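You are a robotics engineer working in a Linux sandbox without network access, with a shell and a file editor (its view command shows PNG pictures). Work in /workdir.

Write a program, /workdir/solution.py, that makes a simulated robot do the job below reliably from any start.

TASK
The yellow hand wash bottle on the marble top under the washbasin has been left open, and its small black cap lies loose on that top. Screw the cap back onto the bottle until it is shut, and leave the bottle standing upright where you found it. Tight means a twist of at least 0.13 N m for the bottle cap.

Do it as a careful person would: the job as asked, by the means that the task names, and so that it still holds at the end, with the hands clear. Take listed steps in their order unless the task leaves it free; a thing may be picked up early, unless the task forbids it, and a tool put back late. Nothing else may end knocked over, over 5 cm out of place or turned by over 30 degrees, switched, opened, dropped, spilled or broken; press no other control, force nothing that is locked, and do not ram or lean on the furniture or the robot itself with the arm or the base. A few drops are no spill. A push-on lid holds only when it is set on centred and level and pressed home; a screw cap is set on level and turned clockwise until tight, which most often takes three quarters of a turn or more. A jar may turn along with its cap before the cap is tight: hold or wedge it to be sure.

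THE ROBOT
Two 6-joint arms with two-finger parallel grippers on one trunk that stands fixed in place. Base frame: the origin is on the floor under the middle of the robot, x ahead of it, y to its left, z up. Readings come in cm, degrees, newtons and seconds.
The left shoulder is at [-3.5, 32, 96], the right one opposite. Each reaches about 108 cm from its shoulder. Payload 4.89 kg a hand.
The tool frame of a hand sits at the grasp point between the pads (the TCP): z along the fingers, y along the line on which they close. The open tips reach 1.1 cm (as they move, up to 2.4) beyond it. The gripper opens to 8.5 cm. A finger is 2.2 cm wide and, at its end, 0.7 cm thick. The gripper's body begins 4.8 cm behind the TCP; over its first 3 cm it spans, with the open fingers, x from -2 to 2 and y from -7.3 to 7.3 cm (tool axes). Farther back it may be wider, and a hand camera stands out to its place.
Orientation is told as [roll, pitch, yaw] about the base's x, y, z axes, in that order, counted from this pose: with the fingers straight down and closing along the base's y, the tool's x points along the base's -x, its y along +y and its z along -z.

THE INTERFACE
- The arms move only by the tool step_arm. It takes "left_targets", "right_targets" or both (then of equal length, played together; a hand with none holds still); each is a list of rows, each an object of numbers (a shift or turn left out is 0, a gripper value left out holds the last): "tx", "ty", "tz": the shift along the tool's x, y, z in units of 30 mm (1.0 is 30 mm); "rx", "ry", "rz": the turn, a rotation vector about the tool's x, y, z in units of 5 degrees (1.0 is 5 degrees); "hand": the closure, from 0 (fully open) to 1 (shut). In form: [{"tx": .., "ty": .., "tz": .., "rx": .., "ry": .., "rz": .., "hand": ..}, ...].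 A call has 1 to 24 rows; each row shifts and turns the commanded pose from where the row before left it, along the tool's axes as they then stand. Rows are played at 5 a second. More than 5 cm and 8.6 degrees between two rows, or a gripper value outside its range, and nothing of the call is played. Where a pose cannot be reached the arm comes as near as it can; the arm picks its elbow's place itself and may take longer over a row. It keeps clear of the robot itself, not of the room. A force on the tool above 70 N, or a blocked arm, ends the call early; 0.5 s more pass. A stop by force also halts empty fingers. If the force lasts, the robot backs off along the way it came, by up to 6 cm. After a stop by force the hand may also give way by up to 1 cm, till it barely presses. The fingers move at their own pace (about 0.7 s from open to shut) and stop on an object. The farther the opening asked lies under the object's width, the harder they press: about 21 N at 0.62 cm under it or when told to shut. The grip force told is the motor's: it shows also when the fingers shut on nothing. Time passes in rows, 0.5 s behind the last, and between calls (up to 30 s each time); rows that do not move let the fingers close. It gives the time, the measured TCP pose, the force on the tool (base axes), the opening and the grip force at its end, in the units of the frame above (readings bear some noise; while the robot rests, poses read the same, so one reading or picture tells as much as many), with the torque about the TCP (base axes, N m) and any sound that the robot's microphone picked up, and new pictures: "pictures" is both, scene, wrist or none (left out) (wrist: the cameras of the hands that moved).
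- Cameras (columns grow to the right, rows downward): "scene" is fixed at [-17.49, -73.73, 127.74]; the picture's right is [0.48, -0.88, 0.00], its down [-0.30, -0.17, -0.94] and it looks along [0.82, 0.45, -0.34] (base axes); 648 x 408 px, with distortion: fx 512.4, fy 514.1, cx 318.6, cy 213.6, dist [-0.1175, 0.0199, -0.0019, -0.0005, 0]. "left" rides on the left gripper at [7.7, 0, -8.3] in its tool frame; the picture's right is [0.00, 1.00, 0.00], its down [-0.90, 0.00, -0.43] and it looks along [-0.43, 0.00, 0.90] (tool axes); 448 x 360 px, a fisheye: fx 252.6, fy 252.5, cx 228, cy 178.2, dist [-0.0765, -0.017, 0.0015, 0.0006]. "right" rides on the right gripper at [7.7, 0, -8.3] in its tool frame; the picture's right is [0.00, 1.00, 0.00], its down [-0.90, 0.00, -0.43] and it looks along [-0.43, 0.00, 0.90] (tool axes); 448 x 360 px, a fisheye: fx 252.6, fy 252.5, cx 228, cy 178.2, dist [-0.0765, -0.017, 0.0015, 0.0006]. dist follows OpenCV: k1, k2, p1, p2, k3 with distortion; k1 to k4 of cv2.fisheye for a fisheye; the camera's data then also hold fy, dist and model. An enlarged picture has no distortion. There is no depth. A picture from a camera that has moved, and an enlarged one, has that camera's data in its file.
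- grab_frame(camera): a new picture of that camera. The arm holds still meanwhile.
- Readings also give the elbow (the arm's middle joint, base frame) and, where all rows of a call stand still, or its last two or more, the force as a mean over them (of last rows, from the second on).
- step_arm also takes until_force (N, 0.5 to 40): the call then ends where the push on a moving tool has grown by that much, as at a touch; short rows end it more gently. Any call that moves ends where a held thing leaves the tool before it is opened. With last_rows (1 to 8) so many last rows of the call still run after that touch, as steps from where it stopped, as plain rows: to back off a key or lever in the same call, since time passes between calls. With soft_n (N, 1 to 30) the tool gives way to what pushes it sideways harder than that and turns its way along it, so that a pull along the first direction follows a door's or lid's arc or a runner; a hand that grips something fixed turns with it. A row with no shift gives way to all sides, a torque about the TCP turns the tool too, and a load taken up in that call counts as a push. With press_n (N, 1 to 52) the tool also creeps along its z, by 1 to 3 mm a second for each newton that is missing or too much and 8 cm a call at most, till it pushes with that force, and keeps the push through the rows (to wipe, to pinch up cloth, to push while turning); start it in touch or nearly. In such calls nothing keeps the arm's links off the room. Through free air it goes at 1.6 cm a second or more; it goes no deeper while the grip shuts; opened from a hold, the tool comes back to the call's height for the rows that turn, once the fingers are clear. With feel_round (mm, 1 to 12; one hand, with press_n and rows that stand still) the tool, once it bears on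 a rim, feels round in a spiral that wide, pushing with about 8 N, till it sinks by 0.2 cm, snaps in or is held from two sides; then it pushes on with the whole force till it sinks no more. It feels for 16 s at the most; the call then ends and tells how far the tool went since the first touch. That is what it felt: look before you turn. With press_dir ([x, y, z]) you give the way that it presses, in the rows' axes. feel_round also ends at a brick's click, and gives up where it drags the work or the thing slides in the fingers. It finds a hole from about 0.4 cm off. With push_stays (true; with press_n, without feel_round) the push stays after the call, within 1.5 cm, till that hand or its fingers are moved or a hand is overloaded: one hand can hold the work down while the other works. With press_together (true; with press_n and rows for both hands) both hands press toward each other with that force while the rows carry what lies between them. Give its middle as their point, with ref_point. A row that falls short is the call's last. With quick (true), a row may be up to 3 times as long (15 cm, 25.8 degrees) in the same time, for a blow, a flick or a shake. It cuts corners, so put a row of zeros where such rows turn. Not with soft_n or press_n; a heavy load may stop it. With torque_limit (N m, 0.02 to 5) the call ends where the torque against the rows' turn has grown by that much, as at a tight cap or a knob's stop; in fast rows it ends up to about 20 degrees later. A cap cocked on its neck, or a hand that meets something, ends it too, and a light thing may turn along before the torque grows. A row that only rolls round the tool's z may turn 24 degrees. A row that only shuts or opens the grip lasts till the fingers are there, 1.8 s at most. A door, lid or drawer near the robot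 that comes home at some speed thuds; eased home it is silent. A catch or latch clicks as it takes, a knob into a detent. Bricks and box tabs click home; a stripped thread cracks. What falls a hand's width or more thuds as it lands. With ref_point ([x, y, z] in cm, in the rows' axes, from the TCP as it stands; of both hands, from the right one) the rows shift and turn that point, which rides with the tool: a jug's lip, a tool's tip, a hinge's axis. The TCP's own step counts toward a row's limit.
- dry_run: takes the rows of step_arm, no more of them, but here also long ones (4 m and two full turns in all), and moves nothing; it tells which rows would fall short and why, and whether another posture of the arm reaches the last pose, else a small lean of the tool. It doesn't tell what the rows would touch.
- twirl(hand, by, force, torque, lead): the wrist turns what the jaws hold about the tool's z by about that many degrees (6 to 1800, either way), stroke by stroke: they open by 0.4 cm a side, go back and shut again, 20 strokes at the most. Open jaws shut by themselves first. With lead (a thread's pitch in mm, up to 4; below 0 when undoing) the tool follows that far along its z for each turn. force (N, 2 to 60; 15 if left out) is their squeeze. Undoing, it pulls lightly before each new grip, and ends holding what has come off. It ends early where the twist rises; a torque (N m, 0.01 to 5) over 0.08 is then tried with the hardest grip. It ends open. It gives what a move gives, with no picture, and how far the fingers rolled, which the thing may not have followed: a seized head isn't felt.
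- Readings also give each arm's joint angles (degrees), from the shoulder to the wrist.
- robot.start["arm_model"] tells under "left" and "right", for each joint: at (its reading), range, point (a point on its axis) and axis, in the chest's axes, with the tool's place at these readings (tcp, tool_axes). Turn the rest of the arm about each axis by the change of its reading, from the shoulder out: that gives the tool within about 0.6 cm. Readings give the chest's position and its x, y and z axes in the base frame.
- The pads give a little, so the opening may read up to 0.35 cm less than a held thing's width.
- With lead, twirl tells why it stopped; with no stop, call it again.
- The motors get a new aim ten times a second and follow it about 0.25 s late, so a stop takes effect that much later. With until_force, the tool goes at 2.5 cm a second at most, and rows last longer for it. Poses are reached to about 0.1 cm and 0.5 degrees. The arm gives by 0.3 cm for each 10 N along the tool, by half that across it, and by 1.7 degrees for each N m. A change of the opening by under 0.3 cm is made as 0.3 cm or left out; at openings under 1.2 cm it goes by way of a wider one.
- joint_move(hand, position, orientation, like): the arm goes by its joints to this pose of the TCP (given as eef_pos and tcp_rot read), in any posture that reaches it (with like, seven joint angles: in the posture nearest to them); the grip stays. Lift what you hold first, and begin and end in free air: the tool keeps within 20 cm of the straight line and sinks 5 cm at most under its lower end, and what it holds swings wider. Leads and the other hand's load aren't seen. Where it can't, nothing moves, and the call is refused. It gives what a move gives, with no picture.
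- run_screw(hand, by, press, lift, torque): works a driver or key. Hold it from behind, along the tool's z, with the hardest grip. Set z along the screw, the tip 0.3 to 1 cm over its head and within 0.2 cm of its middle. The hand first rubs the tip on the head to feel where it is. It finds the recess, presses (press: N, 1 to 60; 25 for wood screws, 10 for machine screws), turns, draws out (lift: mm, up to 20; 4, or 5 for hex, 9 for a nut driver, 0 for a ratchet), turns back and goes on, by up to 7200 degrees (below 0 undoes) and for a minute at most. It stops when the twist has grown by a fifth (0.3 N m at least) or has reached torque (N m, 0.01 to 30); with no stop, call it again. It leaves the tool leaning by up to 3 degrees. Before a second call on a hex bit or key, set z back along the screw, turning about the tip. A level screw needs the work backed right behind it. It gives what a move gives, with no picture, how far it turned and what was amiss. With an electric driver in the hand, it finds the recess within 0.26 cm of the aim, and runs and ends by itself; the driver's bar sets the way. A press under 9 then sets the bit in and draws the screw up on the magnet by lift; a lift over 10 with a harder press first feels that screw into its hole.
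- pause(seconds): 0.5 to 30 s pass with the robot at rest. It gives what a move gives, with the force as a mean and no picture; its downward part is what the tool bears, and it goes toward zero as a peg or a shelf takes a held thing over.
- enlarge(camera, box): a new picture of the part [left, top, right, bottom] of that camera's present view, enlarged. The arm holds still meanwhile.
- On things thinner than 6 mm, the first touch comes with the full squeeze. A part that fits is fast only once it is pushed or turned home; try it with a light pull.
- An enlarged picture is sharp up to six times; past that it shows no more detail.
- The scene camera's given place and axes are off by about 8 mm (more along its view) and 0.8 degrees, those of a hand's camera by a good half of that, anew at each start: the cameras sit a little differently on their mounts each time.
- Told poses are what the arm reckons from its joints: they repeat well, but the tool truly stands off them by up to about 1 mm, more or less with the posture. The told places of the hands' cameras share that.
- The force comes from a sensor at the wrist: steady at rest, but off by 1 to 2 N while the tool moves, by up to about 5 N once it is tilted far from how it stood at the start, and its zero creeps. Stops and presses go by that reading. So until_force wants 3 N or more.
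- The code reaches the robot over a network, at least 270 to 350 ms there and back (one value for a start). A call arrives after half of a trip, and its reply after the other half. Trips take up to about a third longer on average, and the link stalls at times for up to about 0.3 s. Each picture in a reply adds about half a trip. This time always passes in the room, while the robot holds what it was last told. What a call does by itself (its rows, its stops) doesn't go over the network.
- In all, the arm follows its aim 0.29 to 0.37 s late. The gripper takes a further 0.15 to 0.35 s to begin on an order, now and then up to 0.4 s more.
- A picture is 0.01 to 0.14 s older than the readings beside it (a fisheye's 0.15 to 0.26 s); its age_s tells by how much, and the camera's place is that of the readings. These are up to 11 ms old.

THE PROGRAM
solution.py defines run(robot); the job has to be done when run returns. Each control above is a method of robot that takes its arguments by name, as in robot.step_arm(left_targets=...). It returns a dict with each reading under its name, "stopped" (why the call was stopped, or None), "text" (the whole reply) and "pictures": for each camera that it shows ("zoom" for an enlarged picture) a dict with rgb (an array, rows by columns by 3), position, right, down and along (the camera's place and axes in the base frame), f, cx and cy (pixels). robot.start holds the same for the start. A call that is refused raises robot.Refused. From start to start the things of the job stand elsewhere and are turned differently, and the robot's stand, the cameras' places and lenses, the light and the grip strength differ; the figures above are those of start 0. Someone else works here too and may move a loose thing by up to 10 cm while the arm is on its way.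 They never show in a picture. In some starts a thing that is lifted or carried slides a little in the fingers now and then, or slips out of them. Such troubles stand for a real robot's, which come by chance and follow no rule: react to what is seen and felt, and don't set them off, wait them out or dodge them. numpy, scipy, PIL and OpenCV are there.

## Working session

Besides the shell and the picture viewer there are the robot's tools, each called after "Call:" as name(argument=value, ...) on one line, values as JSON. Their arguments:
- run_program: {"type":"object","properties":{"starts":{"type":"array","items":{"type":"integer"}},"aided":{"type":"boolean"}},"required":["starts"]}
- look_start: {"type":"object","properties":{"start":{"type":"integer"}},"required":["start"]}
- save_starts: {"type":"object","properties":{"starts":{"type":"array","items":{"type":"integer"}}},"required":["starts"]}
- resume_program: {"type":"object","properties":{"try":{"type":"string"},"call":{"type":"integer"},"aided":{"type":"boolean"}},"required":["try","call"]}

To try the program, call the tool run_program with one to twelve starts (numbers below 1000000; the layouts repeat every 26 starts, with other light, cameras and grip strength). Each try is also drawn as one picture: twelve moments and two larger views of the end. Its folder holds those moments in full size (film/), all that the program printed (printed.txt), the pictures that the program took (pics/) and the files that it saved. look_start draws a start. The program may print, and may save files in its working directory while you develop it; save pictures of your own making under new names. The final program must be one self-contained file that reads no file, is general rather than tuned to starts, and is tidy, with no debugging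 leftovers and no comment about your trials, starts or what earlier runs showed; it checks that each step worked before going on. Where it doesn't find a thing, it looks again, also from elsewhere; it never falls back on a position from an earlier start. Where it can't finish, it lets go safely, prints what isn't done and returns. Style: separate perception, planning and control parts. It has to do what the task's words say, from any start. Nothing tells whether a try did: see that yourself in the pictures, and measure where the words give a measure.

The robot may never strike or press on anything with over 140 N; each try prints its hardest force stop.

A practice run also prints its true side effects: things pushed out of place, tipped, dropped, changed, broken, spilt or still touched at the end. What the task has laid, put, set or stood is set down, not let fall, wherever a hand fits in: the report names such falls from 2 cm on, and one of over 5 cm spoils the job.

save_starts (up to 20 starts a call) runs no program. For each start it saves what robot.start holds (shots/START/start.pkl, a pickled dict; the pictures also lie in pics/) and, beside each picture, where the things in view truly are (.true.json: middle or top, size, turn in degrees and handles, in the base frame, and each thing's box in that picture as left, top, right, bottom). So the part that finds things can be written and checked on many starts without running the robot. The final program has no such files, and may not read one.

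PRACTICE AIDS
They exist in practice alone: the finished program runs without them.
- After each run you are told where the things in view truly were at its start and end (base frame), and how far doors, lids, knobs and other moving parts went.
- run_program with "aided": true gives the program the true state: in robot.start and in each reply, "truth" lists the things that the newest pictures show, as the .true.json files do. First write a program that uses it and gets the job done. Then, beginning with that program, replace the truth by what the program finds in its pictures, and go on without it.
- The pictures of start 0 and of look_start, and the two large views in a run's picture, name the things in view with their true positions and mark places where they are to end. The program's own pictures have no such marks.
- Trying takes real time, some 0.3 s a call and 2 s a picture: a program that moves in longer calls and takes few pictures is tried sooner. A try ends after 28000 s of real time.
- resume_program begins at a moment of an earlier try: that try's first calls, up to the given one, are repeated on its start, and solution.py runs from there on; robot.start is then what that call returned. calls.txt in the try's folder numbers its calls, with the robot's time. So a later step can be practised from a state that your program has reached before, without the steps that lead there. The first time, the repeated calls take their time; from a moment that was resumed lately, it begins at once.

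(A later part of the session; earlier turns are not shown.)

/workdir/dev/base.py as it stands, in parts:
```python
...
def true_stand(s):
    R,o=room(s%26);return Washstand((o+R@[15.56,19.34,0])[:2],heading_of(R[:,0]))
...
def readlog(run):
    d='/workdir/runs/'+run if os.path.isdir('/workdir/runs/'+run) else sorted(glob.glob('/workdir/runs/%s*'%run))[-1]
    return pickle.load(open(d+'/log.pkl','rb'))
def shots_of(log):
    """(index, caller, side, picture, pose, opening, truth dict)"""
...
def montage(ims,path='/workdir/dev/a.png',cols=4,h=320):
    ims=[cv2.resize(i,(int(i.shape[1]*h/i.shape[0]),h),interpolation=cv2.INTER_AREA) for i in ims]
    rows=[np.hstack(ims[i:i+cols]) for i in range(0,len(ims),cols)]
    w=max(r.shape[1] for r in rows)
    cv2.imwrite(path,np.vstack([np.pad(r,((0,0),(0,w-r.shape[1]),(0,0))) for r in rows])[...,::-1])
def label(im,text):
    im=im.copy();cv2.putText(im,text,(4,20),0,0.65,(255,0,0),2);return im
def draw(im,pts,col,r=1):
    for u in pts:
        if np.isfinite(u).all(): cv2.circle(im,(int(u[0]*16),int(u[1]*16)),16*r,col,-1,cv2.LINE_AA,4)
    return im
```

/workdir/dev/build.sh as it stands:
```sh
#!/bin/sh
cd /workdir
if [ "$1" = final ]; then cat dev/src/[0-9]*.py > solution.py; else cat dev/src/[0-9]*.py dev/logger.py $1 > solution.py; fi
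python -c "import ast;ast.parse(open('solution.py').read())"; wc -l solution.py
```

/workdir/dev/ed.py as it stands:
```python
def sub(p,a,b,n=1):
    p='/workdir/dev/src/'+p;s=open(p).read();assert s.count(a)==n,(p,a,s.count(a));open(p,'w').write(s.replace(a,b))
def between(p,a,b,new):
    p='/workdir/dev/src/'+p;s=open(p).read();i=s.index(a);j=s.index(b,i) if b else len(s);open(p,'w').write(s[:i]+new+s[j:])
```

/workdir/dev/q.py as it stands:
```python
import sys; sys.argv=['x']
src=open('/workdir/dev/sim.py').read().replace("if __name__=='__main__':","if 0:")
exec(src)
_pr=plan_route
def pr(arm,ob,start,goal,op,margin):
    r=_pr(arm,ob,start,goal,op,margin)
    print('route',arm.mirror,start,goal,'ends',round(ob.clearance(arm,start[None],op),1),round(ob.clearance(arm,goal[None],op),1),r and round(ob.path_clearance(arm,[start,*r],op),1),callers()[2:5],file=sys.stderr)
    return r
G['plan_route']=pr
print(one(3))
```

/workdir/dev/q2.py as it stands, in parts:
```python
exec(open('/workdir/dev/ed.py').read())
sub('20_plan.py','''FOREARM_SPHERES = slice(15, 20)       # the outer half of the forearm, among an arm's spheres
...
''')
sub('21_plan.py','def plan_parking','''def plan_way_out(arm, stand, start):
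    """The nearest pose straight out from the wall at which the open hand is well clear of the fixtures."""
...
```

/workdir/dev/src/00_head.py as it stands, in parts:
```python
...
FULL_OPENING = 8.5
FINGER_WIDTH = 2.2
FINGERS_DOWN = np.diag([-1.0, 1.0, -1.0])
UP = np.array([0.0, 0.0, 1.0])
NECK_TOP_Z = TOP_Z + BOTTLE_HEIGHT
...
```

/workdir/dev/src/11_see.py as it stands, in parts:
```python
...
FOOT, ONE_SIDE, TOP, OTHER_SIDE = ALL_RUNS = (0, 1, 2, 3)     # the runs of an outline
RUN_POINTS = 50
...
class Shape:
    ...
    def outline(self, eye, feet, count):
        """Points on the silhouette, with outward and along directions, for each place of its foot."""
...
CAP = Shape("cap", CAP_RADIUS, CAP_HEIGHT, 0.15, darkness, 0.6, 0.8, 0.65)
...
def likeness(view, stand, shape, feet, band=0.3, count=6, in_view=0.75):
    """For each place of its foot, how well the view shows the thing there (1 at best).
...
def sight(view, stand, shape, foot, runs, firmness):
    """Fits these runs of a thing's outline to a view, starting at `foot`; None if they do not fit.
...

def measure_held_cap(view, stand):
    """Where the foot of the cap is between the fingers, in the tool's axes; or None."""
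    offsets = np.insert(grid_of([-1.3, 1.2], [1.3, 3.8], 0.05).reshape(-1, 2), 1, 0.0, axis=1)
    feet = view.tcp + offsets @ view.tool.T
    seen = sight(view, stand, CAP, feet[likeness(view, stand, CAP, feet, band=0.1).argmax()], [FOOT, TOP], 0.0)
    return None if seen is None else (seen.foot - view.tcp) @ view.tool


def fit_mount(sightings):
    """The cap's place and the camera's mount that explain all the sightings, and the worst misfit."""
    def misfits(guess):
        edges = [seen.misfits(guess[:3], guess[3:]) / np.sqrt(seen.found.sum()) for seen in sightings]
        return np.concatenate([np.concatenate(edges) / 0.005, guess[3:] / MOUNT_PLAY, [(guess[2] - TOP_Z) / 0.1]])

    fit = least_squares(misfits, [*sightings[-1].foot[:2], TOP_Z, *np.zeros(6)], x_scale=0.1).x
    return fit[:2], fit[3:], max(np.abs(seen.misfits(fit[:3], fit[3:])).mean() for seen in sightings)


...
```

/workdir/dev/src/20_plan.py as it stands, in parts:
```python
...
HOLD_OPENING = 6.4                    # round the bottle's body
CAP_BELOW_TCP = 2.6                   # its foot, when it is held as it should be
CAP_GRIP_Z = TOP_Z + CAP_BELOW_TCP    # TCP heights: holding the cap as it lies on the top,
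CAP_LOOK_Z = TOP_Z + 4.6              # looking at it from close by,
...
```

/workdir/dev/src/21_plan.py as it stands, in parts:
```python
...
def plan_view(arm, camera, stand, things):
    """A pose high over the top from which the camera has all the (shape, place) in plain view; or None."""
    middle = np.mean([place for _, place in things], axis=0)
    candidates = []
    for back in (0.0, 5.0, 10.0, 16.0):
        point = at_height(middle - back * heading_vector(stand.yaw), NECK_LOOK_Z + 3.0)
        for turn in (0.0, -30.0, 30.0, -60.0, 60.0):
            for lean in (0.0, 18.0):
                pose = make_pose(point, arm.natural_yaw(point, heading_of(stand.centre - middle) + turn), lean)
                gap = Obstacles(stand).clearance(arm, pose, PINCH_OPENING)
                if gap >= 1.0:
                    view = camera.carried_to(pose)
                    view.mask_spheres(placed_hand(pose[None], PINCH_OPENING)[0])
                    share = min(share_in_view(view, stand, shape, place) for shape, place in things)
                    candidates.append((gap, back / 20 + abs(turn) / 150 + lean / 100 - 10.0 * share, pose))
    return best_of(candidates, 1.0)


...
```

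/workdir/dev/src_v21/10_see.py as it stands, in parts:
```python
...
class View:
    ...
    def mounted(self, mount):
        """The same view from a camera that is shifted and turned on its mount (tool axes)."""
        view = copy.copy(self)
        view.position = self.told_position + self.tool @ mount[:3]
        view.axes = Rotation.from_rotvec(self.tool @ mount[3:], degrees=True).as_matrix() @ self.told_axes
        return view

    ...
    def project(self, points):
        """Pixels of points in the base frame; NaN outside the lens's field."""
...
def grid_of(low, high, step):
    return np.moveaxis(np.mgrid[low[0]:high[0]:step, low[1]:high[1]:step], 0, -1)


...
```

```bash
cd /workdir; sed -i 's/^print(one(3))/print(one(int(os.environ["S"])))/' dev/q.py; for s in 18 40 61; do S=$s python dev/q.py 2>&1 | awk '!/sight_cap/' | cut -c1-200 | head -24; echo; done
```

```text
route -1.0 [ 43.6  -4.3 116.1   0.    0.    0. ] [ 46.  42. 113.   0.   0.   0.] ends 8.5 8.5 8.5 ['park', 'search', 'close_bottle']
route 1.0 [ 47.3 -40.6 107.3   0.    0.    0. ] [ 30.3 -49.7 108.  -10.6 -10.6 -45. ] ends 5.4 8.6 5.4 ['search', 'close_bottle', 'persist']
route 1.0 [ 30.3 -49.7 108.  -10.6 -10.6 -45. ] [ 44.6 -52.4 113.    0.    0.    0. ] ends 8.6 6.7 6.7 ['park', 'give_cap_to', 'inspect_cap']
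route -1.0 [ 46.  42. 113.   0.   0.   0.] [ 26.9 -43.8  96.4  -6.1 -13.7 -23.9] ends 8.5 -2.3 -2.3 ['inspect_cap', 'right_cap', 'close_bottle']
route -1.0 [ 26.9 -43.8  96.4  -6.1 -13.7 -23.9] [ 30.2 -46.1  82.4   1.6 -14.9   6.1] ends -2.3 -0.9 -2.3 ['inspect_cap', 'right_cap', 'close_bottle']
route -1.0 [ 30.2 -46.1  82.4   1.6 -14.9   6.1] [  30.4  -45.5   82.8   -5.2  -14.1 -200.2] ends -0.9 -2.5 -2.5 ['shift_cap', '_shift', 'right_cap']
route -1.0 [  31.3  -45.8   81.9   -5.2  -14.1 -200.2] [  57.3  -19.2   81.9   -6.4  -13.6 -205.2] ends -1.9 1.9 -1.9 ['lower_cap', 'shift_cap', '_shift']
route -1.0 [  56.4  -18.8   82.8   -6.4  -13.6 -205.2] [ 57.8 -19.4  97.1   0.    0.  -93. ] ends 2.1 6.7 2.1 ['inspect_cap', 'right_cap', 'close_bottle']
route -1.0 [ 57.8 -19.4  97.1   0.    0.  -93. ] [ 57.8 -19.4  82.6   0.    0.  -93. ] ends 6.7 1.1 1.1 ['inspect_cap', 'right_cap', 'close_bottle']
route -1.0 [ 57.8 -19.4  82.6   0.    0.  -93. ] [ 46.  42. 113.   0.   0.   0.] ends 1.1 8.5 1.1 ['park', 'give_cap_to', 'put_cap_on']
route 1.0 [ 44.6 -52.4 113.    0.    0.    0. ] [ 37.8 -26.8 100.1  -1.6 -17.9  -5. ] ends 6.7 8.5 6.7 ['look_at', 'calibrate_from_above', 'put_cap_on']
route 1.0 [ 57.8 -19.3  97.1   0.    0.  129.9] [ 37.8 -26.8 100.1  -1.6 -17.9  -5. ] ends 5.7 8.5 5.6 ['look_at', 'calibrate_from_above', 'put_cap_on']
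route 1.0 [ 37.8 -26.8 100.1  -1.6 -17.9  -5. ] [ 37.7 -26.8 100.1  -1.6 -17.9  -5. ] ends 8.5 8.5 8.5 ['look_at', 'cap_yaws', 'calibrate_close_by']
route 1.0 [ 57.9 -19.4  81.2   0.    0.  -95.1] [ 40.4 -56.7 100.1   0.    0.   39.8] ends 0.8 4.0 0.8 ['look_at', 'measure_neck', 'fetch_and_set_cap']
route 1.0 [ 40.4 -56.7 100.1   0.    0.   39.8] [ 40.3 -56.6  97.1   0.    0.  -35.5] ends 4.0 1.3 1.3 ['measure_neck', 'fetch_and_set_cap', 'put_cap_on']
route 1.0 [ 40.3 -56.6  97.1   0.    0.  -35.5] [ 40.3 -56.6  97.1   0.    0.   39.5] ends 1.3 1.3 1.3 ['measure_neck', 'fetch_and_set_cap', 'put_cap_on']
route 1.0 [ 40.3 -56.6  97.1   0.    0.   39.5] [ 40.3 -56.6  97.1   0.    0.  114.5] ends 1.3 1.3 1.3 ['measure_neck', 'fetch_and_set_cap', 'put_cap_on']
route 1.0 [ 40.3 -56.6  97.1   0.    0.  114.5] [ 37.8 -26.8 100.1  -1.6 -17.9  -5. ] ends 1.3 8.5 1.2 ['look_at', 'cap_yaws', 'fetch_and_set_cap']
route 1.0 [  57.8  -19.4   80.7    0.     0.  -140.1] [ 40.4 -56.8  97.1   0.    0.  -35. ] ends 1.5 0.9 0.7 ['set_cap_on', 'fetch_and_set_cap', 'put_cap_on']
route -1.0 [ 46.  42. 113.   0.   0.   0.] [ 30.9 -40.9  87.8 -69.1 -11.3 -80.7] ends 8.5 1.7 1.7 ['screw_home', 'tighten', 'close_bottle']
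route -1.0 [ 30.9 -40.9  87.8 -69.1 -11.3 -80.7] [ 46.  42. 113.   0.   0.   0.] ends 1.7 8.5 1.6 ['park', 'put_bottle_back', 'persist']
route 1.0 [ 32.2 -48.5  98.    0.    0.   46.3] [ 32.2 -48.5 100.1   0.    0.   12.1] ends 2.1 4.0 2.1 ['look_at', 'carry_bottle', 'put_bottle_back']
route 1.0 [ 32.2 -48.5 100.1   0.    0.   12.1] [ 32.2 -48.5  98.    0.    0.   26.3] ends 4.0 2.1 2.1 ['carry_bottle', 'put_bottle_back', 'persist']
route 1.0 [ 40.4 -56.8  98.    0.    0.   26.3] [ 40.4 -56.8 100.1   0.    0.   40. ] ends 2.1 4.0 2.1 ['look_at', 'carry_bottle', 'put_bottle_back']

route 1.0 [ 65.7 -32.7 114.3   0.    0.    0. ] [ 46. -42. 113.   0.   0.   0.] ends 8.5 8.5 8.5 ['park', 'give_cap_to', 'put_cap_on']
route -1.0 [ 68.   20.  111.8   0.    0.    0. ] [ 70.5 -11.  100.1   0.    0.   89.8] ends 4.2 7.1 3.0 ['look_at', 'calibrate_from_above', 'put_cap_on']
route -1.0 [ 60.  -10.   97.1   0.    0.   86.4] [ 70.2 -11.  100.1   0.    0.   89.1] ends 6.4 7.2 6.1 ['look_at', 'calibrate_from_above', 'put_cap_on']
route -1.0 [ 70.2 -11.  100.1   0.    0.   89.1] [ 61.6 -13.7 108.    0.  -15.    0. ] ends 7.2 8.5 7.2 ['search', 'close_bottle', 'persist']
route -1.0 [ 61.6 -13.7 108.    0.  -15.    0. ] [ 59.9 -10.   97.1   0.    0.   51.1] ends 8.5 7.5 7.5 ['inspect_cap', 'right_cap', 'close_bottle']
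route -1.0 [ 59.9 -10.   97.1   0.    0.   51.1] [ 59.9 -10.   82.6   0.    0.   51.1] ends 7.5 2.0 2.0 ['inspect_cap', 'right_cap', 'close_bottle']
route -1.0 [ 59.9 -10.   82.6   0.    0.   51.1] [ 61.6 -13.7 108.    0.  -15.    0. ] ends 2.0 8.5 2.0 ['search', 'close_bottle', 'persist']
route -1.0 [ 61.6 -13.7 108.    0.  -15.    0. ] [ 60.  -10.1  97.1   0.    0.   51.2] ends 8.5 7.5 7.5 ['inspect_cap', 'right_cap', 'close_bottle']
route -1.0 [ 60.  -10.1  97.1   0.    0.   51.2] [ 60.  -10.1  82.6   0.    0.   51.2] ends 7.5 2.0 2.0 ['inspect_cap', 'right_cap', 'close_bottle']
route -1.0 [ 60.  -10.1  82.6   0.    0.   51.2] [ 61.6 -13.7 108.    0.  -15.    0. ] ends 2.0 8.5 2.0 ['search', 'close_bottle', 'persist']
route -1.0 [ 61.6 -13.7 108.    0.  -15.    0. ] [ 59.9 -10.2  97.1   0.    0.   51.3] ends 8.5 7.7 7.7 ['inspect_cap', 'right_cap', 'close_bottle']
route -1.0 [ 59.9 -10.2  97.1   0.    0.   51.3] [ 59.9 -10.2  82.6   0.    0.   51.3] ends 7.7 2.1 2.1 ['inspect_cap', 'right_cap', 'close_bottle']
route -1.0 [ 59.9 -10.2  82.6   0.    0.   51.3] [ 61.6 -13.7 108.    0.  -15.    0. ] ends 2.1 8.5 2.1 ['search', 'close_bottle', 'persist']
route -1.0 [ 61.6 -13.7 108.    0.  -15.    0. ] [59.9 -9.9 97.1  0.   0.  51. ] ends 8.5 7.4 7.4 ['inspect_cap', 'right_cap', 'close_bottle']
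route -1.0 [59.9 -9.9 97.1  0.   0.  51. ] [59.9 -9.9 82.6  0.   0.  51. ] ends 7.4 1.9 1.9 ['inspect_cap', 'right_cap', 'close_bottle']
route -1.0 [59.9 -9.9 82.6  0.   0.  51. ] [ 61.6 -13.7 108.    0.  -15.    0. ] ends 1.9 8.5 1.9 ['search', 'close_bottle', 'persist']
route -1.0 [ 61.6 -13.7 108.    0.  -15.    0. ] [ 59.9 -10.   97.1   0.    0.   51.1] ends 8.5 7.5 7.5 ['inspect_cap', 'right_cap', 'close_bottle']
route -1.0 [ 59.9 -10.   97.1   0.    0.   51.1] [ 59.9 -10.   82.6   0.    0.   51.1] ends 7.5 2.0 2.0 ['inspect_cap', 'right_cap', 'close_bottle']
route -1.0 [ 59.9 -10.   82.6   0.    0.   51.1] [ 61.6 -13.7 108.    0.  -15.    0. ] ends 2.0 8.5 2.0 ['search', 'close_bottle', 'persist']
route -1.0 [ 61.6 -13.7 108.    0.  -15.    0. ] [59.7 -9.9 97.1  0.   0.  50.6] ends 8.5 7.5 7.5 ['inspect_cap', 'right_cap', 'close_bottle']
route -1.0 [59.7 -9.9 97.1  0.   0.  50.6] [59.7 -9.9 82.6  0.   0.  50.6] ends 7.5 2.0 2.0 ['inspect_cap', 'right_cap', 'close_bottle']
route -1.0 [59.7 -9.9 82.6  0.   0.  50.6] [ 61.6 -13.7 108.    0.  -15.    0. ] ends 2.0 8.5 2.0 ['search', 'close_bottle', 'persist']
route -1.0 [ 61.6 -13.7 108.    0.  -15.    0. ] [ 60.1 -10.1  97.1   0.    0.   51.5] ends 8.5 7.5 7.5 ['inspect_cap', 'right_cap', 'close_bottle']
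route -1.0 [ 60.1 -10.1  97.1   0.    0.   51.5] [ 60.1 -10.1  82.6   0.    0.   51.5] ends 7.5 1.9 1.9 ['inspect_cap', 'right_cap', 'close_bottle']

route -1.0 [ 49.8  -6.8 111.7   0.    0.    0. ] [ 46.  42. 113.   0.   0.   0.] ends 8.5 8.5 8.5 ['park', 'search', 'close_bottle']
route 1.0 [ 33.7 -46.7 107.2   0.    0.    0. ] [ 30.3 -42.6 108.  -10.6 -10.6 -45. ] ends 8.5 8.5 8.5 ['search', 'close_bottle', 'persist']
route 1.0 [ 30.3 -42.6 108.  -10.6 -10.6 -45. ] [ 35.5 -59.  113.    0.    0.    0. ] ends 8.5 4.9 4.9 ['park', 'give_cap_to', 'inspect_cap']
route -1.0 [ 46.  42. 113.   0.   0.   0.] [ 31.7 -38.9  97.1   0.    0.    6.1] ends 8.5 3.0 2.2 ['inspect_cap', 'right_cap', 'close_bottle']
route -1.0 [ 31.7 -38.9  97.1   0.    0.    6.1] [ 31.7 -38.9  82.6   0.    0.    6.1] ends 3.0 0.4 0.3 ['inspect_cap', 'right_cap', 'close_bottle']
route -1.0 [ 31.7 -38.9  82.6   0.    0.    6.1] [ 31.8 -38.9  82.7   0.    0.  -48.2] ends 0.4 0.9 None ['shift_cap', '_shift', 'right_cap']
route -1.0 [ 31.7 -38.9  82.6   0.    0.    6.1] [ 46.  42. 113.   0.   0.   0.] ends 0.4 8.5 None ['park', 'search', 'close_bottle']
route -1.0 [ 31.7 -38.9  82.6   0.    0.    6.1] [ 46.  42. 113.   0.   0.   0.] ends 0.4 8.5 None ['park', 'search', 'close_bottle']
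route -1.0 [ 31.7 -38.9  82.6   0.    0.    6.1] [ 46.  42. 113.   0.   0.   0.] ends 0.4 8.5 None ['park', 'search', 'close_bottle']
route -1.0 [ 31.7 -38.9  82.6   0.    0.    6.1] [ 46.  42. 113.   0.   0.   0.] ends 0.4 8.5 None ['park', 'search', 'close_bottle']
route -1.0 [ 31.7 -38.9  82.6   0.    0.    6.1] [ 46.  42. 113.   0.   0.   0.] ends 0.4 8.5 None ['park', 'search', 'close_bottle']
route -1.0 [ 31.7 -38.9  82.6   0.    0.    6.1] [ 46.  42. 113.   0.   0.   0.] ends 0.4 8.5 None ['park', 'search', 'close_bottle']
route -1.0 [ 31.7 -38.9  82.6   0.    0.    6.1] [ 46.  42. 113.   0.   0.   0.] ends 0.4 8.5 None ['park', 'search', 'close_bottle']
route -1.0 [ 31.7 -38.9  82.6   0.    0.    6.1] [ 46.  42. 113.   0.   0.   0.] ends 0.4 8.5 None ['park', 'search', 'close_bottle']
route -1.0 [ 31.7 -38.9  82.6   0.    0.    6.1] [ 46.  42. 113.   0.   0.   0.] ends 0.4 8.5 None ['park', 'clear_hands', 'persist']
route -1.0 [ 31.7 -38.9  86.6   0.    0.    6.1] [ 46.  42. 113.   0.   0.   0.] ends -0.5 8.5 -0.5 ['park', 'clear_hands', 'persist']
route 1.0 [ 35.5 -59.  117.    0.    0.    0. ] [ 35.5 -59.  113.    0.    0.    0. ] ends 4.0 4.9 4.0 ['park', 'clear_hands', 'persist']
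BAD 61 yaw -45 c [50. -5.] b [ 16.4 -15. ] cap [-15.6 -19.3] left gap (-0.1, 'travel<park<clear_hands') share 1.00 off 0.0 n 14 t 40 ['Setback: no way was found to bring cap and bottle together.', 'Se
```

```bash
cd /workdir; python - <<'EOF'
exec(open('/workdir/dev/ed.py').read())
sub('21_plan.py','for back in (0.0, 5.0, 10.0, 16.0):','for back in (0.0, 5.0, 10.0, 16.0, 23.0):')
EOF
python dev/sim.py 40 41;  timeout 500 python dev/sim.py 100 170 | grep -v '^ok' | cut -c1-420
```

```text
ok  40 yaw 0 c [ 60. -10.] b [ 15.  -21.1] cap [-15.6 -19.3] left gap (0.5, 'haul<carry_bottle<put_bottle_back') share 0.88 off 0.2 n 81 t 9 
hm  120 yaw -45 c [ 55. -10.] b [  7.4 -21.3] cap [-15.6 -19.3] right gap (-2.5, 'travel<shift_cap<_shift') share 0.00 off 0.3 n 115 t 25 ['Setback: no way was found to bring cap and bottle together.', 'The bottle is shut and stands at its place.']
BAD 136 yaw -45 c [ 50. -10.] b [ 15.2 -20.7] cap [-15.6 -19.3] right gap (0.3, 'shift_cap<_shift<right_cap') share 0.21 off 0.0 n 58 t 74 ['Setback: no way was found to bring cap and bottle together.', 'Setback: the bottle is no longer where it was.', 'Not done: the cap is not on the bottle.']
hm  137 yaw -45 c [ 55. -10.] b [ 11.  -21.3] cap [-15.6 -19.3] right gap (-2.5, 'travel<shift_cap<_shift') share 0.00 off 0.4 n 117 t 26 ['Setback: no way was found to bring cap and bottle together.', 'The bottle is shut and stands at its place.']
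```

```bash
cd /workdir; sh dev/build.sh
```

```text
1850 solution.py
```

Call:
run_program(starts=[65,39,78,90], aided=true)

```text
start 65: the program ran to its end; ended at 505 s after 217 calls; force stops 0; side effects: none; picture: runs/026_start65/film.png
truly, at the start (base frame, cm): hand wash bottle middle [66.9, -6.7, 85.0], turned -101.0 degrees; temperature knob middle [67.0, 22.3, 112.2], turned to 0.0 degrees (shut -45.0, open 45.0); tap lever middle [66.0, 22.3, 107.1], turned to 0.0 degrees (shut 0.0, open 48.0)
truly, at the end (base frame, cm): hand wash bottle middle [66.6, -6.4, 85.0], turned -104.0 degrees; soap pump middle [58.8, -67.0, 91.9], slid to -0.0 (shut 0.0, open 1.3); basin plug middle [46.0, -63.0, 78.1], turned 0.0 degrees; soap dispenser middle [61.0, -67.0, 83.0], turned 0.0 degrees; bar of soap middle [33.0, -67.0, 79.0], turned -90.0 degrees
truly, parts that move: temperature knob turns from -45 (shut) to 45 (open) degrees: 0 at the start, 0 to 0 on the way, 0 at the end; tap lever turns from 0 (shut) to 48 (open) degrees: 0 at the start, 0 to 0 on the way, 0 at the end; soap pump slides from 0 (shut) to 13 (open) mm: -0 at the start, -0 to -0 on the way, -0 at the end; vanity drawer slides from 0 (shut) to 300 (open) mm: 0 at the start, 0 to 0 on the way, 0 at the end
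      TRUTH 1 5.5 tle [66.9, -6.7, 85.0] -101.0 0
      TRUTH 1 5.5 cap [35.0, -5.0, 77.3] 0.0 0
  2 plan_work left [ 16.2 -21.2] [ -3.8 -20.9]
  17 fit_mount cap [34.93 -5.07] mount [-0.04 -0.26  0.56  0.19  0.03  0.04] 0.004
  20 plan_work right [ 16.8 -20.8] [  3.  -20.9]
  26 glance ['bottle', 'cap'] [66.399 -6.394] [34.784 -4.829]
  35 fit_mount cap [35.08 -5.04] mount [ 0.3  -0.48 -0.07  0.1   0.08  0.03] 0.009
  38 plan_work left [ 16.5 -21. ] [ -3.8 -20.9]
  63 plan_work left [ -3.7 -21.1] [ -3.7 -21.1]
  75 fit_mount cap [34.93 -5.08] mount [-0.04 -0.32  0.59 -0.02  0.01  0.34] 0.012
  89 measure_bottle [46.779 -6.782] [46.8 -6.7]
  101 measure_held_cap [1.   0.03 1.31] z -13.94
Setback: the cap has slipped in the fingers.
  115 examine_cap (array([34.641, -4.484]), array([0., 0., 1.])) true [34.6 -4.4 77.3  0. ]
  129 measure_bottle [46.785 -6.769] [46.8 -6.7]
  141 measure_held_cap [ 0.24 -0.07  2.6 ] z -15.28
  147 measure_held_cap [ 0.26 -0.06  2.63] z 1.09
  156 measure_held_cap [ 0.25 -0.08  2.62] z 0.03
  165 measure_held_cap [ 0.25 -0.03  2.63] z -0.81
      TRUTH 181 424.8 tle [46.9, -6.4, 85.0] -103.0 0
      TRUTH 181 424.8 cap [46.8, -6.5, 93.0] 54.0 0
      STOP 181 the twist at the wrist rose to the torque asked for
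  187 final_twist 0.23 turned 341 grips 28.6 29.1
      TRUTH 211 486.3 tle [66.6, -6.4, 85.0] -104.0 0
      TRUTH 211 486.3 cap [66.6, -6.4, 93.0] 53.0 0
The bottle is shut and stands at its place.
calls 218 time 505.0

start 39: the program ran to its end; ended at 346 s after 163 calls; force stops 0; side effects: none; picture: runs/026_start39/film.png
truly, at the start (base frame, cm): hand wash bottle middle [66.9, -6.7, 85.0], turned -101.0 degrees; tap lever middle [66.0, 22.3, 107.1], turned to 0.0 degrees (shut 0.0, open 48.0); bottle cap middle [35.0, -5.0, 77.3], turned 0.0 degrees; hand towel middle [62.5, -41.0, 69.5], its own corners [[63.2, -53.4, 56.5], [64.5, -29.0, 57.1], [61.7, -29.6, 58.4], [61.2, -53.3, 59.1]], 7% lying open
truly, at the end (base frame, cm): hand wash bottle middle [66.3, -6.4, 85.0], turned -112.0 degrees; soap pump middle [58.8, -67.0, 91.9], slid to -0.0 (shut 0.0, open 1.3); basin plug middle [46.0, -63.0, 78.1], turned 0.0 degrees; soap dispenser middle [61.0, -67.0, 83.0], turned 0.0 degrees; bar of soap middle [33.0, -67.0, 79.0], turned -90.0 degrees
truly, parts that move: tap lever turns from 0 (shut) to 48 (open) degrees: 0 at the start, 0 to 0 on the way, 0 at the end; soap pump slides from 0 (shut) to 13 (open) mm: -0 at the start, -0 to -0 on the way, -0 at the end
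      TRUTH 1 5.3 tle [66.9, -6.7, 85.0] -101.0 0
      TRUTH 1 5.3 cap [35.0, -5.0, 77.3] 0.0 0
  2 plan_work right [ 16.6 -19.4] [  3.7 -20.9]
  7 glance ['cap', 'bottle'] [66.976 -7.576] [34.84  -6.027]
  16 fit_mount cap [35.05 -4.98] mount [-0.8  -0.16  0.21  0.3  -0.33  0.05] 0.006
  41 plan_work right [  2.8 -21. ] [  2.8 -21. ]
  53 fit_mount cap [35.07 -4.98] mount [-0.72 -0.1   0.26  0.25 -0.5   0.69] 0.01
  65 measure_bottle [53.128 -6.662] [53.1 -6.7]
  77 measure_held_cap [ 0.06 -0.03  2.5 ] z -15.25
  83 measure_held_cap [0.03 0.01 2.51] z 1.09
  88 measure_held_cap [0.04 0.   2.49] z -0.81
      INHAND 98 200.5 tle [ 0.03  0.02 10.01  0.  ] ['haul', 'tighten']
      TRUTH 124 270.7 tle [38.8, -6.5, 85.0] -112.0 0
      STOP 124 the twist at the wrist rose to the torque asked for
  130 final_twist 0.24 turned 344 grips 37.6 37.4
The bottle is shut and stands at its place.
calls 164 time 346.0

start 78: the program ran to its end; ended at 345 s after 168 calls; force stops 0; side effects: none; picture: runs/026_start78/film.png
truly, at the start (base frame, cm): hand wash bottle middle [62.2, -62.4, 85.0], turned -111.0 degrees; temperature knob middle [84.3, -45.7, 112.2], turned to 0.0 degrees (shut -45.0, open 45.0); tap lever middle [83.7, -45.0, 107.1], turned to 0.0 degrees (shut 0.0, open 48.0); bottle cap middle [42.4, -42.4, 77.3], turned -45.0 degrees
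truly, at the end (base frame, cm): hand wash bottle middle [62.1, -62.0, 85.0], turned -112.0 degrees; bottle cap middle [62.1, -62.0, 93.0], turned -40.0 degrees; tap lever middle [83.7, -45.0, 107.1], turned to 0.0 degrees (shut 0.0, open 48.0); temperature knob middle [84.3, -45.7, 112.2], turned to 0.0 degrees (shut -45.0, open 45.0)
truly, parts that move: temperature knob turns from -45 (shut) to 45 (open) degrees: 0 at the start, 0 to 0 on the way, 0 at the end; tap lever turns from 0 (shut) to 48 (open) degrees: 0 at the start, 0 to 0 on the way, 0 at the end; vanity drawer slides from 0 (shut) to 300 (open) mm: 0 at the start, 0 to 0 on the way, 0 at the end
      TRUTH 1 4.4 tle [62.2, -62.4, 85.0] -111.0 0
      TRUTH 1 4.4 cap [42.4, -42.4, 77.3] -45.0 0
  2 plan_work right [ 13.  -19.8] [  3.  -20.9]
  7 glance ['cap', 'bottle'] [ 62.779 -62.121] [ 43.324 -42.594]
  17 fit_mount cap [ 42.44 -42.35] mount [ 0.59  0.35 -0.41 -0.1   0.28 -0.05] 0.003
      TRUTH 35 77.5 tle [55.0, -57.1, 85.0] -110.0 0
  39 plan_work right [  3.9 -20.9] [  3.9 -20.9]
  51 fit_mount cap [ 42.45 -42.36] mount [ 0.57  0.34 -0.46  0.03  0.36 -0.59] 0.01
  63 measure_bottle [ 55.029 -57.084] [ 55.  -57.1]
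  75 measure_held_cap [-0.11  0.04  2.65] z -15.32
  81 measure_held_cap [-0.15  0.04  2.62] z 1.00
  86 measure_held_cap [-0.14  0.05  2.61] z -0.08
  93 measure_held_cap [-0.15  0.05  2.62] z -0.92
      INHAND 107 205.2 tle [ 0.06  0.01 10.01  0.  ] ['haul', 'tighten']
      STOP 131 the twist at the wrist rose to the torque asked for
  137 final_twist 0.24 turned 345 grips 41.4 40.1
The bottle is shut and stands at its place.
calls 169 time 345.0

start 90: the program ran to its end; ended at 257 s after 124 calls; force stops 0; side effects: none; picture: runs/026_start90/film.png
truly, at the start (base frame, cm): hand wash bottle middle [70.8, 24.4, 85.0], turned -94.0 degrees; tap lever middle [86.0, 52.3, 107.1], turned to 0.0 degrees (shut 0.0, open 48.0); temperature knob middle [87.0, 52.3, 112.2], turned to 0.0 degrees (shut -45.0, open 45.0)
truly, at the end (base frame, cm): hand wash bottle middle [70.8, 24.1, 85.0], turned -97.0 degrees; bar of soap middle [53.0, -37.0, 79.0], turned -90.0 degrees; soap dish middle [53.0, -37.0, 77.8], turned -90.0 degrees; soap pump middle [78.8, -37.0, 91.9], slid to -0.0 (shut 0.0, open 1.3); open tin of marble wax middle [62.5, -42.5, 78.1], turned -90.0 degrees; basin plug middle [66.0, -33.0, 78.1], turned 0.0 degrees; tap lever middle [86.0, 52.3, 107.1], turned to 0.0 degrees (shut 0.0, open 48.0); temperature knob middle [87.0, 52.3, 112.2], turned to 0.0 degrees (shut -45.0, open 45.0); bottle cap middle [70.8, 24.1, 93.0], turned 22.0 degrees; rinsing beaker middle [65.0, -53.0, 81.0], turned 0.0 degrees
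truly, parts that move: tap lever turns from 0 (shut) to 48 (open) degrees: 0 at the start, 0 to 0 on the way, 0 at the end; temperature knob turns from -45 (shut) to 45 (open) degrees: 0 at the start, 0 to 0 on the way, 0 at the end; soap pump slides from 0 (shut) to 13 (open) mm: -0 at the start, -0 to -0 on the way, -0 at the end; vanity drawer slides from 0 (shut) to 300 (open) mm: 0 at the start, 0 to 0 on the way, 0 at the end
      TRUTH 1 4.2 tle [70.8, 24.4, 85.0] -94.0 0
  2 plan_work left [  0.5 -19.8] [  0.5 -19.8]
      TRUTH 5 15.7 cap [55.0, 25.0, 77.3] 0.0 0
  17 fit_mount cap [54.97 25.01] mount [ 0.35  0.   -0.22 -0.03  0.1  -0.  ] 0.004
  32 fit_mount cap [54.97 25.01] mount [ 0.36 -0.08 -0.3  -0.21  0.14 -0.  ] 0.004
  44 measure_bottle [70.771 24.411] [70.8 24.4]
  56 measure_held_cap [ 0.02 -0.01  2.53] z -15.27
  62 measure_held_cap [0.   0.01 2.56] z 1.11
  68 measure_held_cap [ 0.01 -0.    2.53] z -0.83
      INHAND 77 147.9 tle [ 0.    0.03 10.    0.  ] ['haul', 'tighten']
      STOP 93 the twist at the wrist rose to the torque asked for
  99 final_twist 0.21 turned 341 grips 42.1 42.1
The bottle is shut and stands at its place.
calls 125 time 257.0
```

```bash
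cd /workdir; cat > dev/q2.py <<'EOF'
exec(open('/workdir/dev/base.py').read())
log=readlog('026_start65')
S=[s for s in shots_of(log) if 'held_cap' in s['who']]
ims=[label(s['p']['rgb'],str(s['i'])+' %.2f'%s['opening']) for s in S]
montage(ims,cols=3,h=420)
for i in range(92,106):
    n,k,w,r=log[i]; print(i,n,w.split('<')[:4],r.get('left_eef_pos'),r.get('left_tcp_rot'),r.get('left_gripper_width'),r.get('left_wrist_force'),r.get('stopped'),[ (t['centre'],t.get('tilt')) for t in r.get('truth') or [] if t['name']=='bottle cap'])
EOF
python dev/q2.py
```

```text
92 grab_frame ['picture', 'look_at', 'cap_yaws', 'fetch_and_set_cap'] None None None None None [([35.0, -5.0, 77.3], 0)]
93 step_arm ['step', 'play', 'move', 'travel'] [35.17, -5.01, 81.26] [0.0, -0.1, -44.7] 3.81 [0.6, -0.2, 0.4] None [([35.0, -5.0, 77.3], 0)]
94 pause ['rest', 'close_up', 'sight_cap', 'fetch_and_set_cap'] [35.22, -5.01, 81.23] [0.1, -0.2, -44.7] 3.81 [0.6, 0.1, 0.5] None [([35.0, -5.0, 77.3], 0)]
95 enlarge ['close_up', 'sight_cap', 'fetch_and_set_cap', 'put_cap_on'] None None None None None [([35.0, -5.0, 77.3], 0)]
96 step_arm ['step', 'play', 'move', 'pick_cap'] [35.23, -5.02, 81.03] [0.1, -0.1, -44.7] 3.81 [0.6, 0.6, 0.8] None [([35.0, -5.0, 77.3], 0)]
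97 step_arm ['step', 'play', 'feel', 'pick_cap'] [35.17, -4.98, 79.23] [0.1, -0.2, -44.7] 3.81 [0.1, -0.2, 0.7] None [([35.0, -5.0, 77.3], 0)]
98 step_arm ['step', 'set_opening', 'grip', 'pick_cap'] [35.16, -4.98, 79.23] [0.1, -0.2, -44.7] 2.45 [0.2, -0.4, 0.6] None [([35.1, -4.9, 77.3], 1)]
99 step_arm ['step', 'play', 'move', 'pick_cap'] [35.17, -5.0, 80.78] [0.1, -0.2, -44.7] 2.45 [0.2, -0.6, -0.3] None [([35.1, -4.9, 78.9], 1)]
100 pause ['rest', 'close_up', 'held_cap', 'pick_cap'] [35.17, -5.0, 80.77] [0.1, -0.2, -44.7] 2.45 [0.6, -0.6, -0.1] None [([35.1, -4.9, 78.8], 1)]
101 enlarge ['close_up', 'held_cap', 'pick_cap', 'fetch_and_set_cap'] None None None None None [([35.1, -4.9, 78.8], 1)]
102 step_arm ['step', 'play', 'move', 'travel'] [34.75, -4.43, 81.78] [0.1, -0.2, 0.1] 2.45 [-0.1, 0.6, -0.5] None [([34.7, -4.4, 79.9], 1)]
103 step_arm ['step', 'play', 'move', 'lower_cap'] [34.76, -4.43, 80.07] [0.1, -0.2, 0.1] 2.45 [0.6, -0.4, 0.4] None [([34.7, -4.4, 78.2], 1)]
104 step_arm ['step', 'play', 'feel', 'lower_cap'] [34.74, -4.43, 79.24] [0.1, -0.2, 0.1] 2.45 [0.8, 0.4, 0.4] stopped in row 8 (left hand): the force on the tool changed by as much as was asked; the commanded pose now lies on the row's line, as far along as the tool got [([34.7, -4.4, 77.3], 0)]
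105 step_arm ['step', 'set_opening', 'back_off', 'lay_cap_down'] [34.74, -4.43, 79.24] [0.1, -0.2, 0.1] 3.74 [0.5, 0.4, 0.5] None [([34.6, -4.4, 77.3], 0)]
```

View /workdir/dev/a.png

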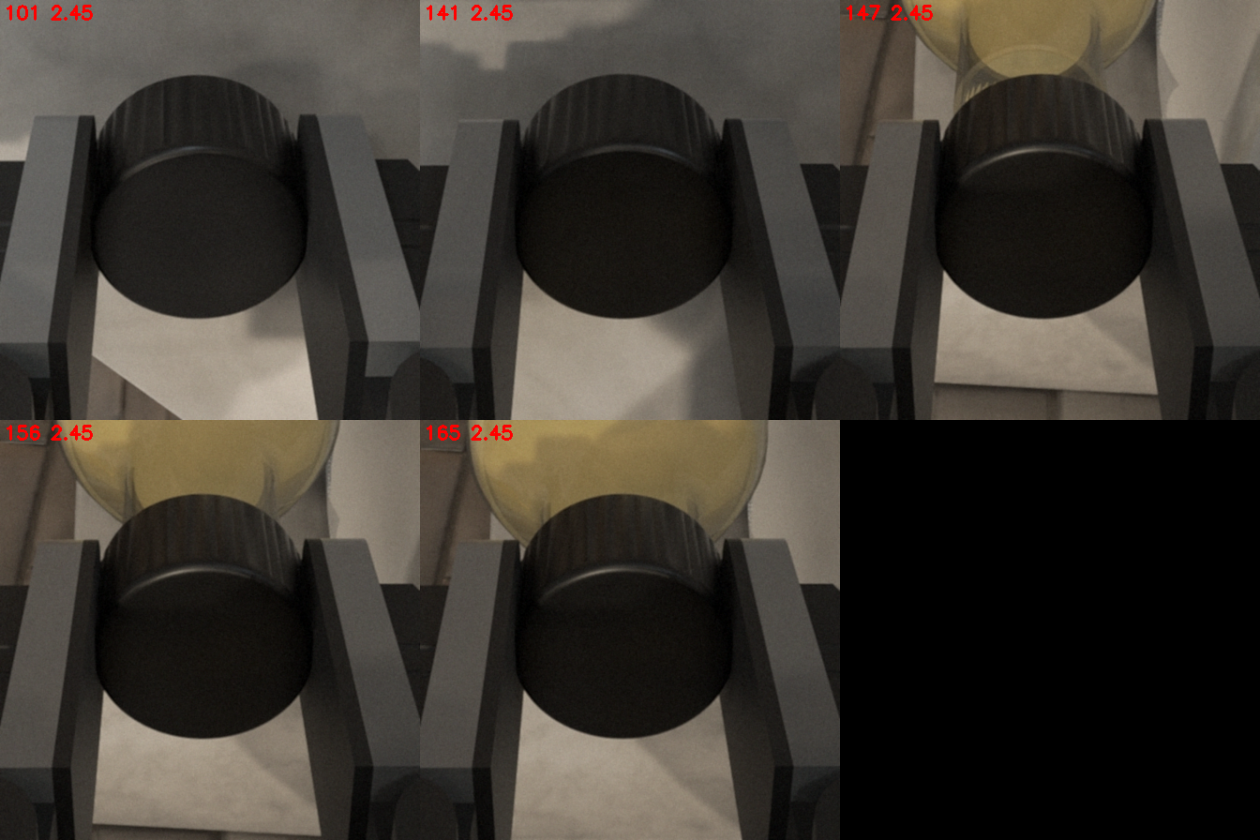

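```bash
cd /workdir; cat > dev/q2.py <<'EOF'
exec(open('/workdir/dev/base.py').read())
log=readlog('026_start65')
S=[s for s in shots_of(log) if 'held_cap' in s['who']]
st=true_stand(65); mount=np.array([-0.04,-0.32,0.59,-0.02,0.01,0.34])
ims=[]
for s in S[:3]:
    view=s['view'].mounted(mount)
    g=grid_of([-1.3, 1.2], [1.3, 3.8], 0.05)
    offsets = np.insert(g.reshape(-1, 2), 1, 0.0, axis=1)
    feet = view.tcp + offsets @ view.tool.T
    L=likeness(view, st, CAP, feet, band=0.1)
    print(s['i'],offsets[L.argmax()],L.max(),L[np.linalg.norm(offsets-[.2,0,2.6],axis=1)<.15].max())
    for o in (offsets[L.argmax()],np.array([0,0,2.6]),np.array([.2,0,2.6])):
        seen=sight(view,st,CAP,view.tcp+view.tool@o,[FOOT,TOP],0.0)
        print('  ',o,seen and ((seen.foot-view.tcp)@view.tool,seen.found.sum()))
    im=s['p']['rgb'].copy()
    draw(im,view.project(CAP.outline(view.position,feet[L.argmax()],12)[0]),(255,0,0),2)
    ims+=[im,cv2.cvtColor(cv2.resize((np.clip(L.reshape(g.shape[:2]),0,1)*255).astype(np.uint8),(400,400),interpolation=0),cv2.COLOR_GRAY2RGB)]
montage(ims,cols=4,h=330)
EOF
python dev/q2.py
```

```text
101 [1.05 0.   1.2 ] 0.7823894818623861 0.4805727005004883
   [1.05 0.   1.2 ] (array([1.03, 0.01, 1.26]), np.int64(37))
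   [0.  0.  2.6] (array([ 0.13, -0.11,  2.62]), np.int64(95))
   [0.2 0.  2.6] (array([ 0.13, -0.11,  2.62]), np.int64(95))
141 [0.4  0.   2.45] 0.9157767295837402 0.8739892641703287
   [0.4  0.   2.45] (array([ 0.25, -0.08,  2.61]), np.int64(97))
   [0.  0.  2.6] (array([ 0.25, -0.08,  2.61]), np.int64(97))
   [0.2 0.  2.6] (array([ 0.25, -0.08,  2.61]), np.int64(97))
147 [0.4 0.  2.5] 0.9828546047210693 0.9564205805460612
   [0.4 0.  2.5] (array([ 0.27, -0.06,  2.64]), np.int64(96))
   [0.  0.  2.6] (array([ 0.27, -0.06,  2.64]), np.int64(96))
   [0.2 0.  2.6] (array([ 0.27, -0.06,  2.64]), np.int64(96))
```

View /workdir/dev/a.png

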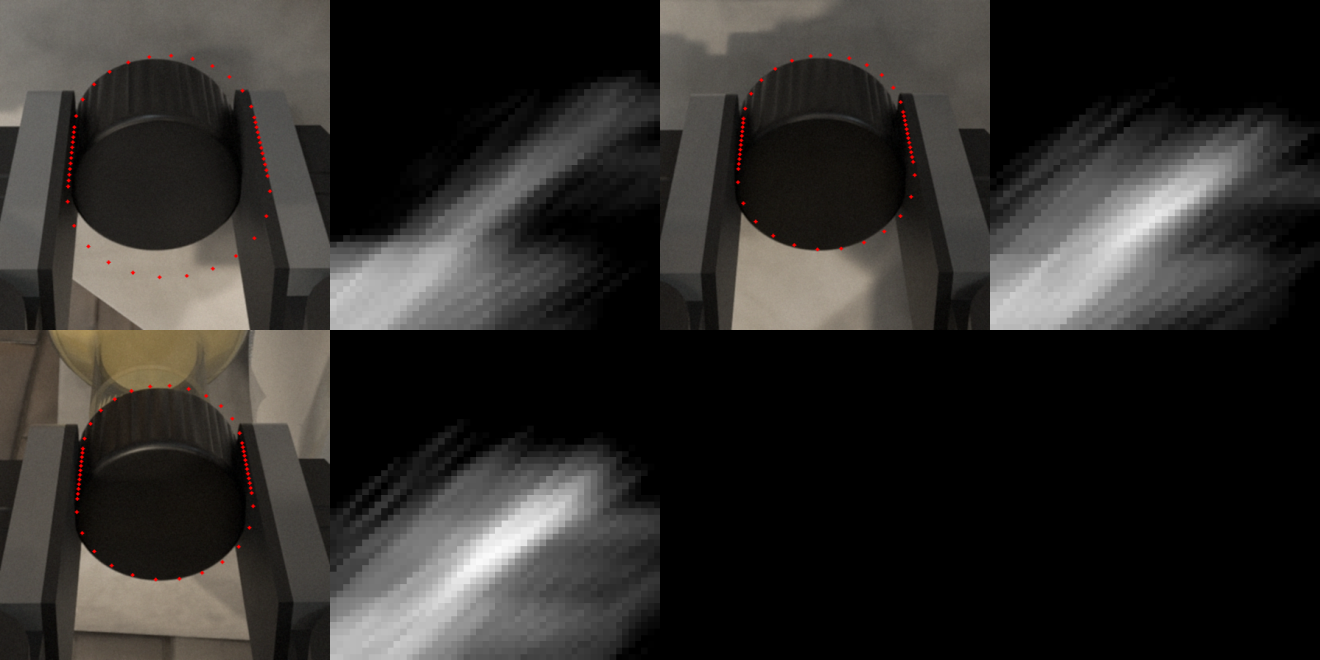

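```bash
cd /workdir; python - <<'EOF'
exec(open('/workdir/dev/ed.py').read())
between('11_see.py','def measure_held_cap','def fit_mount','''def measure_held_cap(view, stand):
    """Where the foot of the cap is between the fingers, in the tool's axes; or None."""
    guesses = [view.tcp + view.tool @ [slid, 0.0, CAP_BELOW_TCP + slid] for slid in (0.0, -0.3, 0.3, -0.6, 0.6)]
    fits = [seen for foot in guesses if (seen := sight(view, stand, CAP, foot, [FOOT, TOP], 0.0))]
    best = max(fits, key=lambda seen: seen.found.sum(), default=None)
    return None if best is None or best.found.sum() < RUN_POINTS else (best.foot - view.tcp) @ view.tool


''')
sub('20_plan.py','CAP_BELOW_TCP = 2.6                   # its foot, when it is held as it should be\n','')
sub('00_head.py','FINGER_WIDTH = 2.2\n','FINGER_WIDTH = 2.2\nCAP_BELOW_TCP = 2.6       # its foot, when the cap is held as it should be\n')
EOF
cat > dev/q2.py <<'EOF'
exec(open('/workdir/dev/base.py').read())
def old(view, stand):
    offsets = np.insert(grid_of([-1.3, 1.2], [1.3, 3.8], 0.05).reshape(-1, 2), 1, 0.0, axis=1)
    feet = view.tcp + offsets @ view.tool.T
    seen = sight(view, stand, CAP, feet[likeness(view, stand, CAP, feet, band=0.1).argmax()], [FOOT, TOP], 0.0)
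    return None if seen is None else ((seen.foot - view.tcp) @ view.tool,seen.found.sum())
ims=[];n=0;cnt=[]
for d in sorted(glob.glob('runs/0[12]*')):
    if not os.path.exists(d+'/log.pkl'): continue
    try: S=[s for s in shots_of(readlog(os.path.basename(d))) if 'held_cap' in s['who'] and s['name']=='enlarge']
    except Exception as e: continue
    st=true_stand(int(d.split('start')[1].split('_')[0]))
    for s in S:
        v=s['view']; a=old(v,st); t=time.time(); b=measure_held_cap(v,st); t=time.time()-t; n+=1
        if a is not None: cnt.append(a[1])
        if (a is None)!=(b is None) or a is not None and (np.abs(a[0]-b).max()>0.03 or a[1]<75):
            print(d,s['i'],s['opening'],a,b,round(t,2)); ims.append(label(s['p']['rgb'],d[5:]+' %d'%s['i']))
print(n,np.percentile(cnt,[0,2,10,50]))
montage(ims[:15],cols=5,h=260)
EOF
python dev/q2.py
```

```text
runs/019_start6 48 2.43 (array([ 0.49, -0.13,  3.29]), np.int64(35)) [-0.31 -0.28  2.68] 0.35
runs/019_start6 54 2.43 (array([ 0.28, -0.1 ,  3.21]), np.int64(32)) [-0.31 -0.29  2.69] 0.25
runs/019_start6 59 2.43 None [-0.32 -0.28  2.66] 0.28
runs/020_start2 71 2.44 (array([ 0.18, -0.22,  1.02]), np.int64(33)) None 0.31
runs/020_start2 76 2.44 (array([ 0.12, -0.22,  1.13]), np.int64(34)) [-0.05 -0.43  2.94] 0.6
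runs/020_start2 88 2.44 (array([-0.15, -0.18,  1.47]), np.int64(33)) [-0.06 -0.43  2.93] 0.3
runs/020_start5 74 2.43 (array([ 1.25, -0.09,  0.74]), np.int64(50)) [-0.02 -0.19  2.01] 0.35
runs/020_start6 137 2.43 (array([ 0.79, -0.07,  1.1 ]), np.int64(50)) [-0.27 -0.21  2.82] 0.29
runs/021_start0 72 2.42 (array([ 1.01, -0.25, -0.6 ]), np.int64(44)) [ 0.03 -0.32  2.27] 0.28
runs/021_start0 78 2.42 (array([ 0.12, -0.04,  2.19]), np.int64(49)) [ 0.02 -0.31  2.26] 0.29
runs/021_start4 229 2.41 (array([1.56, 0.02, 2.66]), np.int64(66)) [-0.41 -0.03  4.95] 0.32
runs/021_start9 74 2.4 (array([ 0.48, -0.23,  0.87]), np.int64(34)) [-0.01 -0.4   3.2 ] 0.26
runs/021_start9 80 2.4 (array([-0.92,  0.05,  2.47]), np.int64(33)) [ 0.01 -0.36  3.18] 0.28
runs/021_start9 85 2.4 (array([ 0.62, -0.22,  0.7 ]), np.int64(43)) [-0.01 -0.37  3.2 ] 0.26
runs/021_start9 93 2.4 None [ 0.01 -0.38  3.2 ] 0.25
runs/022_start27 108 2.4 (array([0.12, 0.17, 0.83]), np.int64(31)) [0.38 0.47 2.12] 0.27
runs/022_start32 53 2.43 None [0.25 0.39 2.67] 0.24
runs/022_start32 90 2.43 (array([0.92, 0.25, 0.14]), np.int64(35)) [0.22 0.37 2.71] 0.3
runs/022_start32 95 2.43 None [0.26 0.4  2.68] 0.27
runs/022_start32 107 2.43 (array([0.14, 0.08, 1.29]), np.int64(31)) [0.28 0.39 2.67] 0.26
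runs/022_start32 113 2.43 None [0.26 0.42 2.69] 0.36
runs/023_start26 71 2.4 (array([ 0.67, -0.09,  1.71]), np.int64(36)) [ 0.02 -0.27  2.58] 0.28
runs/023_start34 56 2.4 (array([ 1.39, -0.14,  0.84]), np.int64(40)) [ 0.07 -0.2   2.2 ] 0.24
runs/023_start38 54 2.44 (array([ 0.81,  0.3 , -0.46]), np.int64(41)) [-0.58  0.41  3.03] 0.24
runs/023_start53 57 2.43 (array([ 1.42, -0.13,  1.66]), np.int64(33)) [ 0.36 -0.3   2.6 ] 0.26
runs/024_start53 162 2.43 (array([ 1.45, -0.29, -0.71]), np.int64(46)) [ 0.34 -0.33  2.52] 0.36
runs/024_start53 174 2.43 (array([ 1.1 , -0.17, -0.19]), np.int64(37)) [ 0.32 -0.29  2.51] 0.29
runs/024_start53 182 2.43 (array([ 1.46, -0.28, -0.71]), np.int64(43)) [ 0.35 -0.32  2.51] 0.25
runs/024_start53 193 2.43 (array([ 1.23, -0.19, -0.31]), np.int64(38)) [ 0.37 -0.29  2.53] 0.27
runs/024_start53 200 2.43 (array([ 1.17, -0.21, -0.24]), np.int64(36)) [ 0.35 -0.32  2.54] 0.31
runs/024_start53 206 2.43 (array([ 1.15, -0.22, -0.24]), np.int64(38)) [ 0.34 -0.33  2.53] 0.28
runs/026_start39 77 2.44 (array([-1.96,  0.05,  5.62]), np.int64(43)) [0.86 0.2  2.3 ] 0.21
runs/026_start78 75 2.4 (array([ 0.22, -0.29,  0.27]), np.int64(32)) [-0.75 -0.37  3.05] 0.3
runs/026_start78 81 2.4 (array([ 0.06, -0.25,  0.42]), np.int64(33)) [-0.78 -0.38  3.03] 0.29
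runs/026_start78 86 2.4 (array([ 0.09, -0.24,  0.37]), np.int64(34)) [-0.78 -0.37  3.02] 0.29
runs/026_start78 93 2.4 (array([-1.18, -0.04,  1.91]), np.int64(32)) [-0.78 -0.36  3.03] 0.29
229 [31.   32.38 42.8  91.  ]
```

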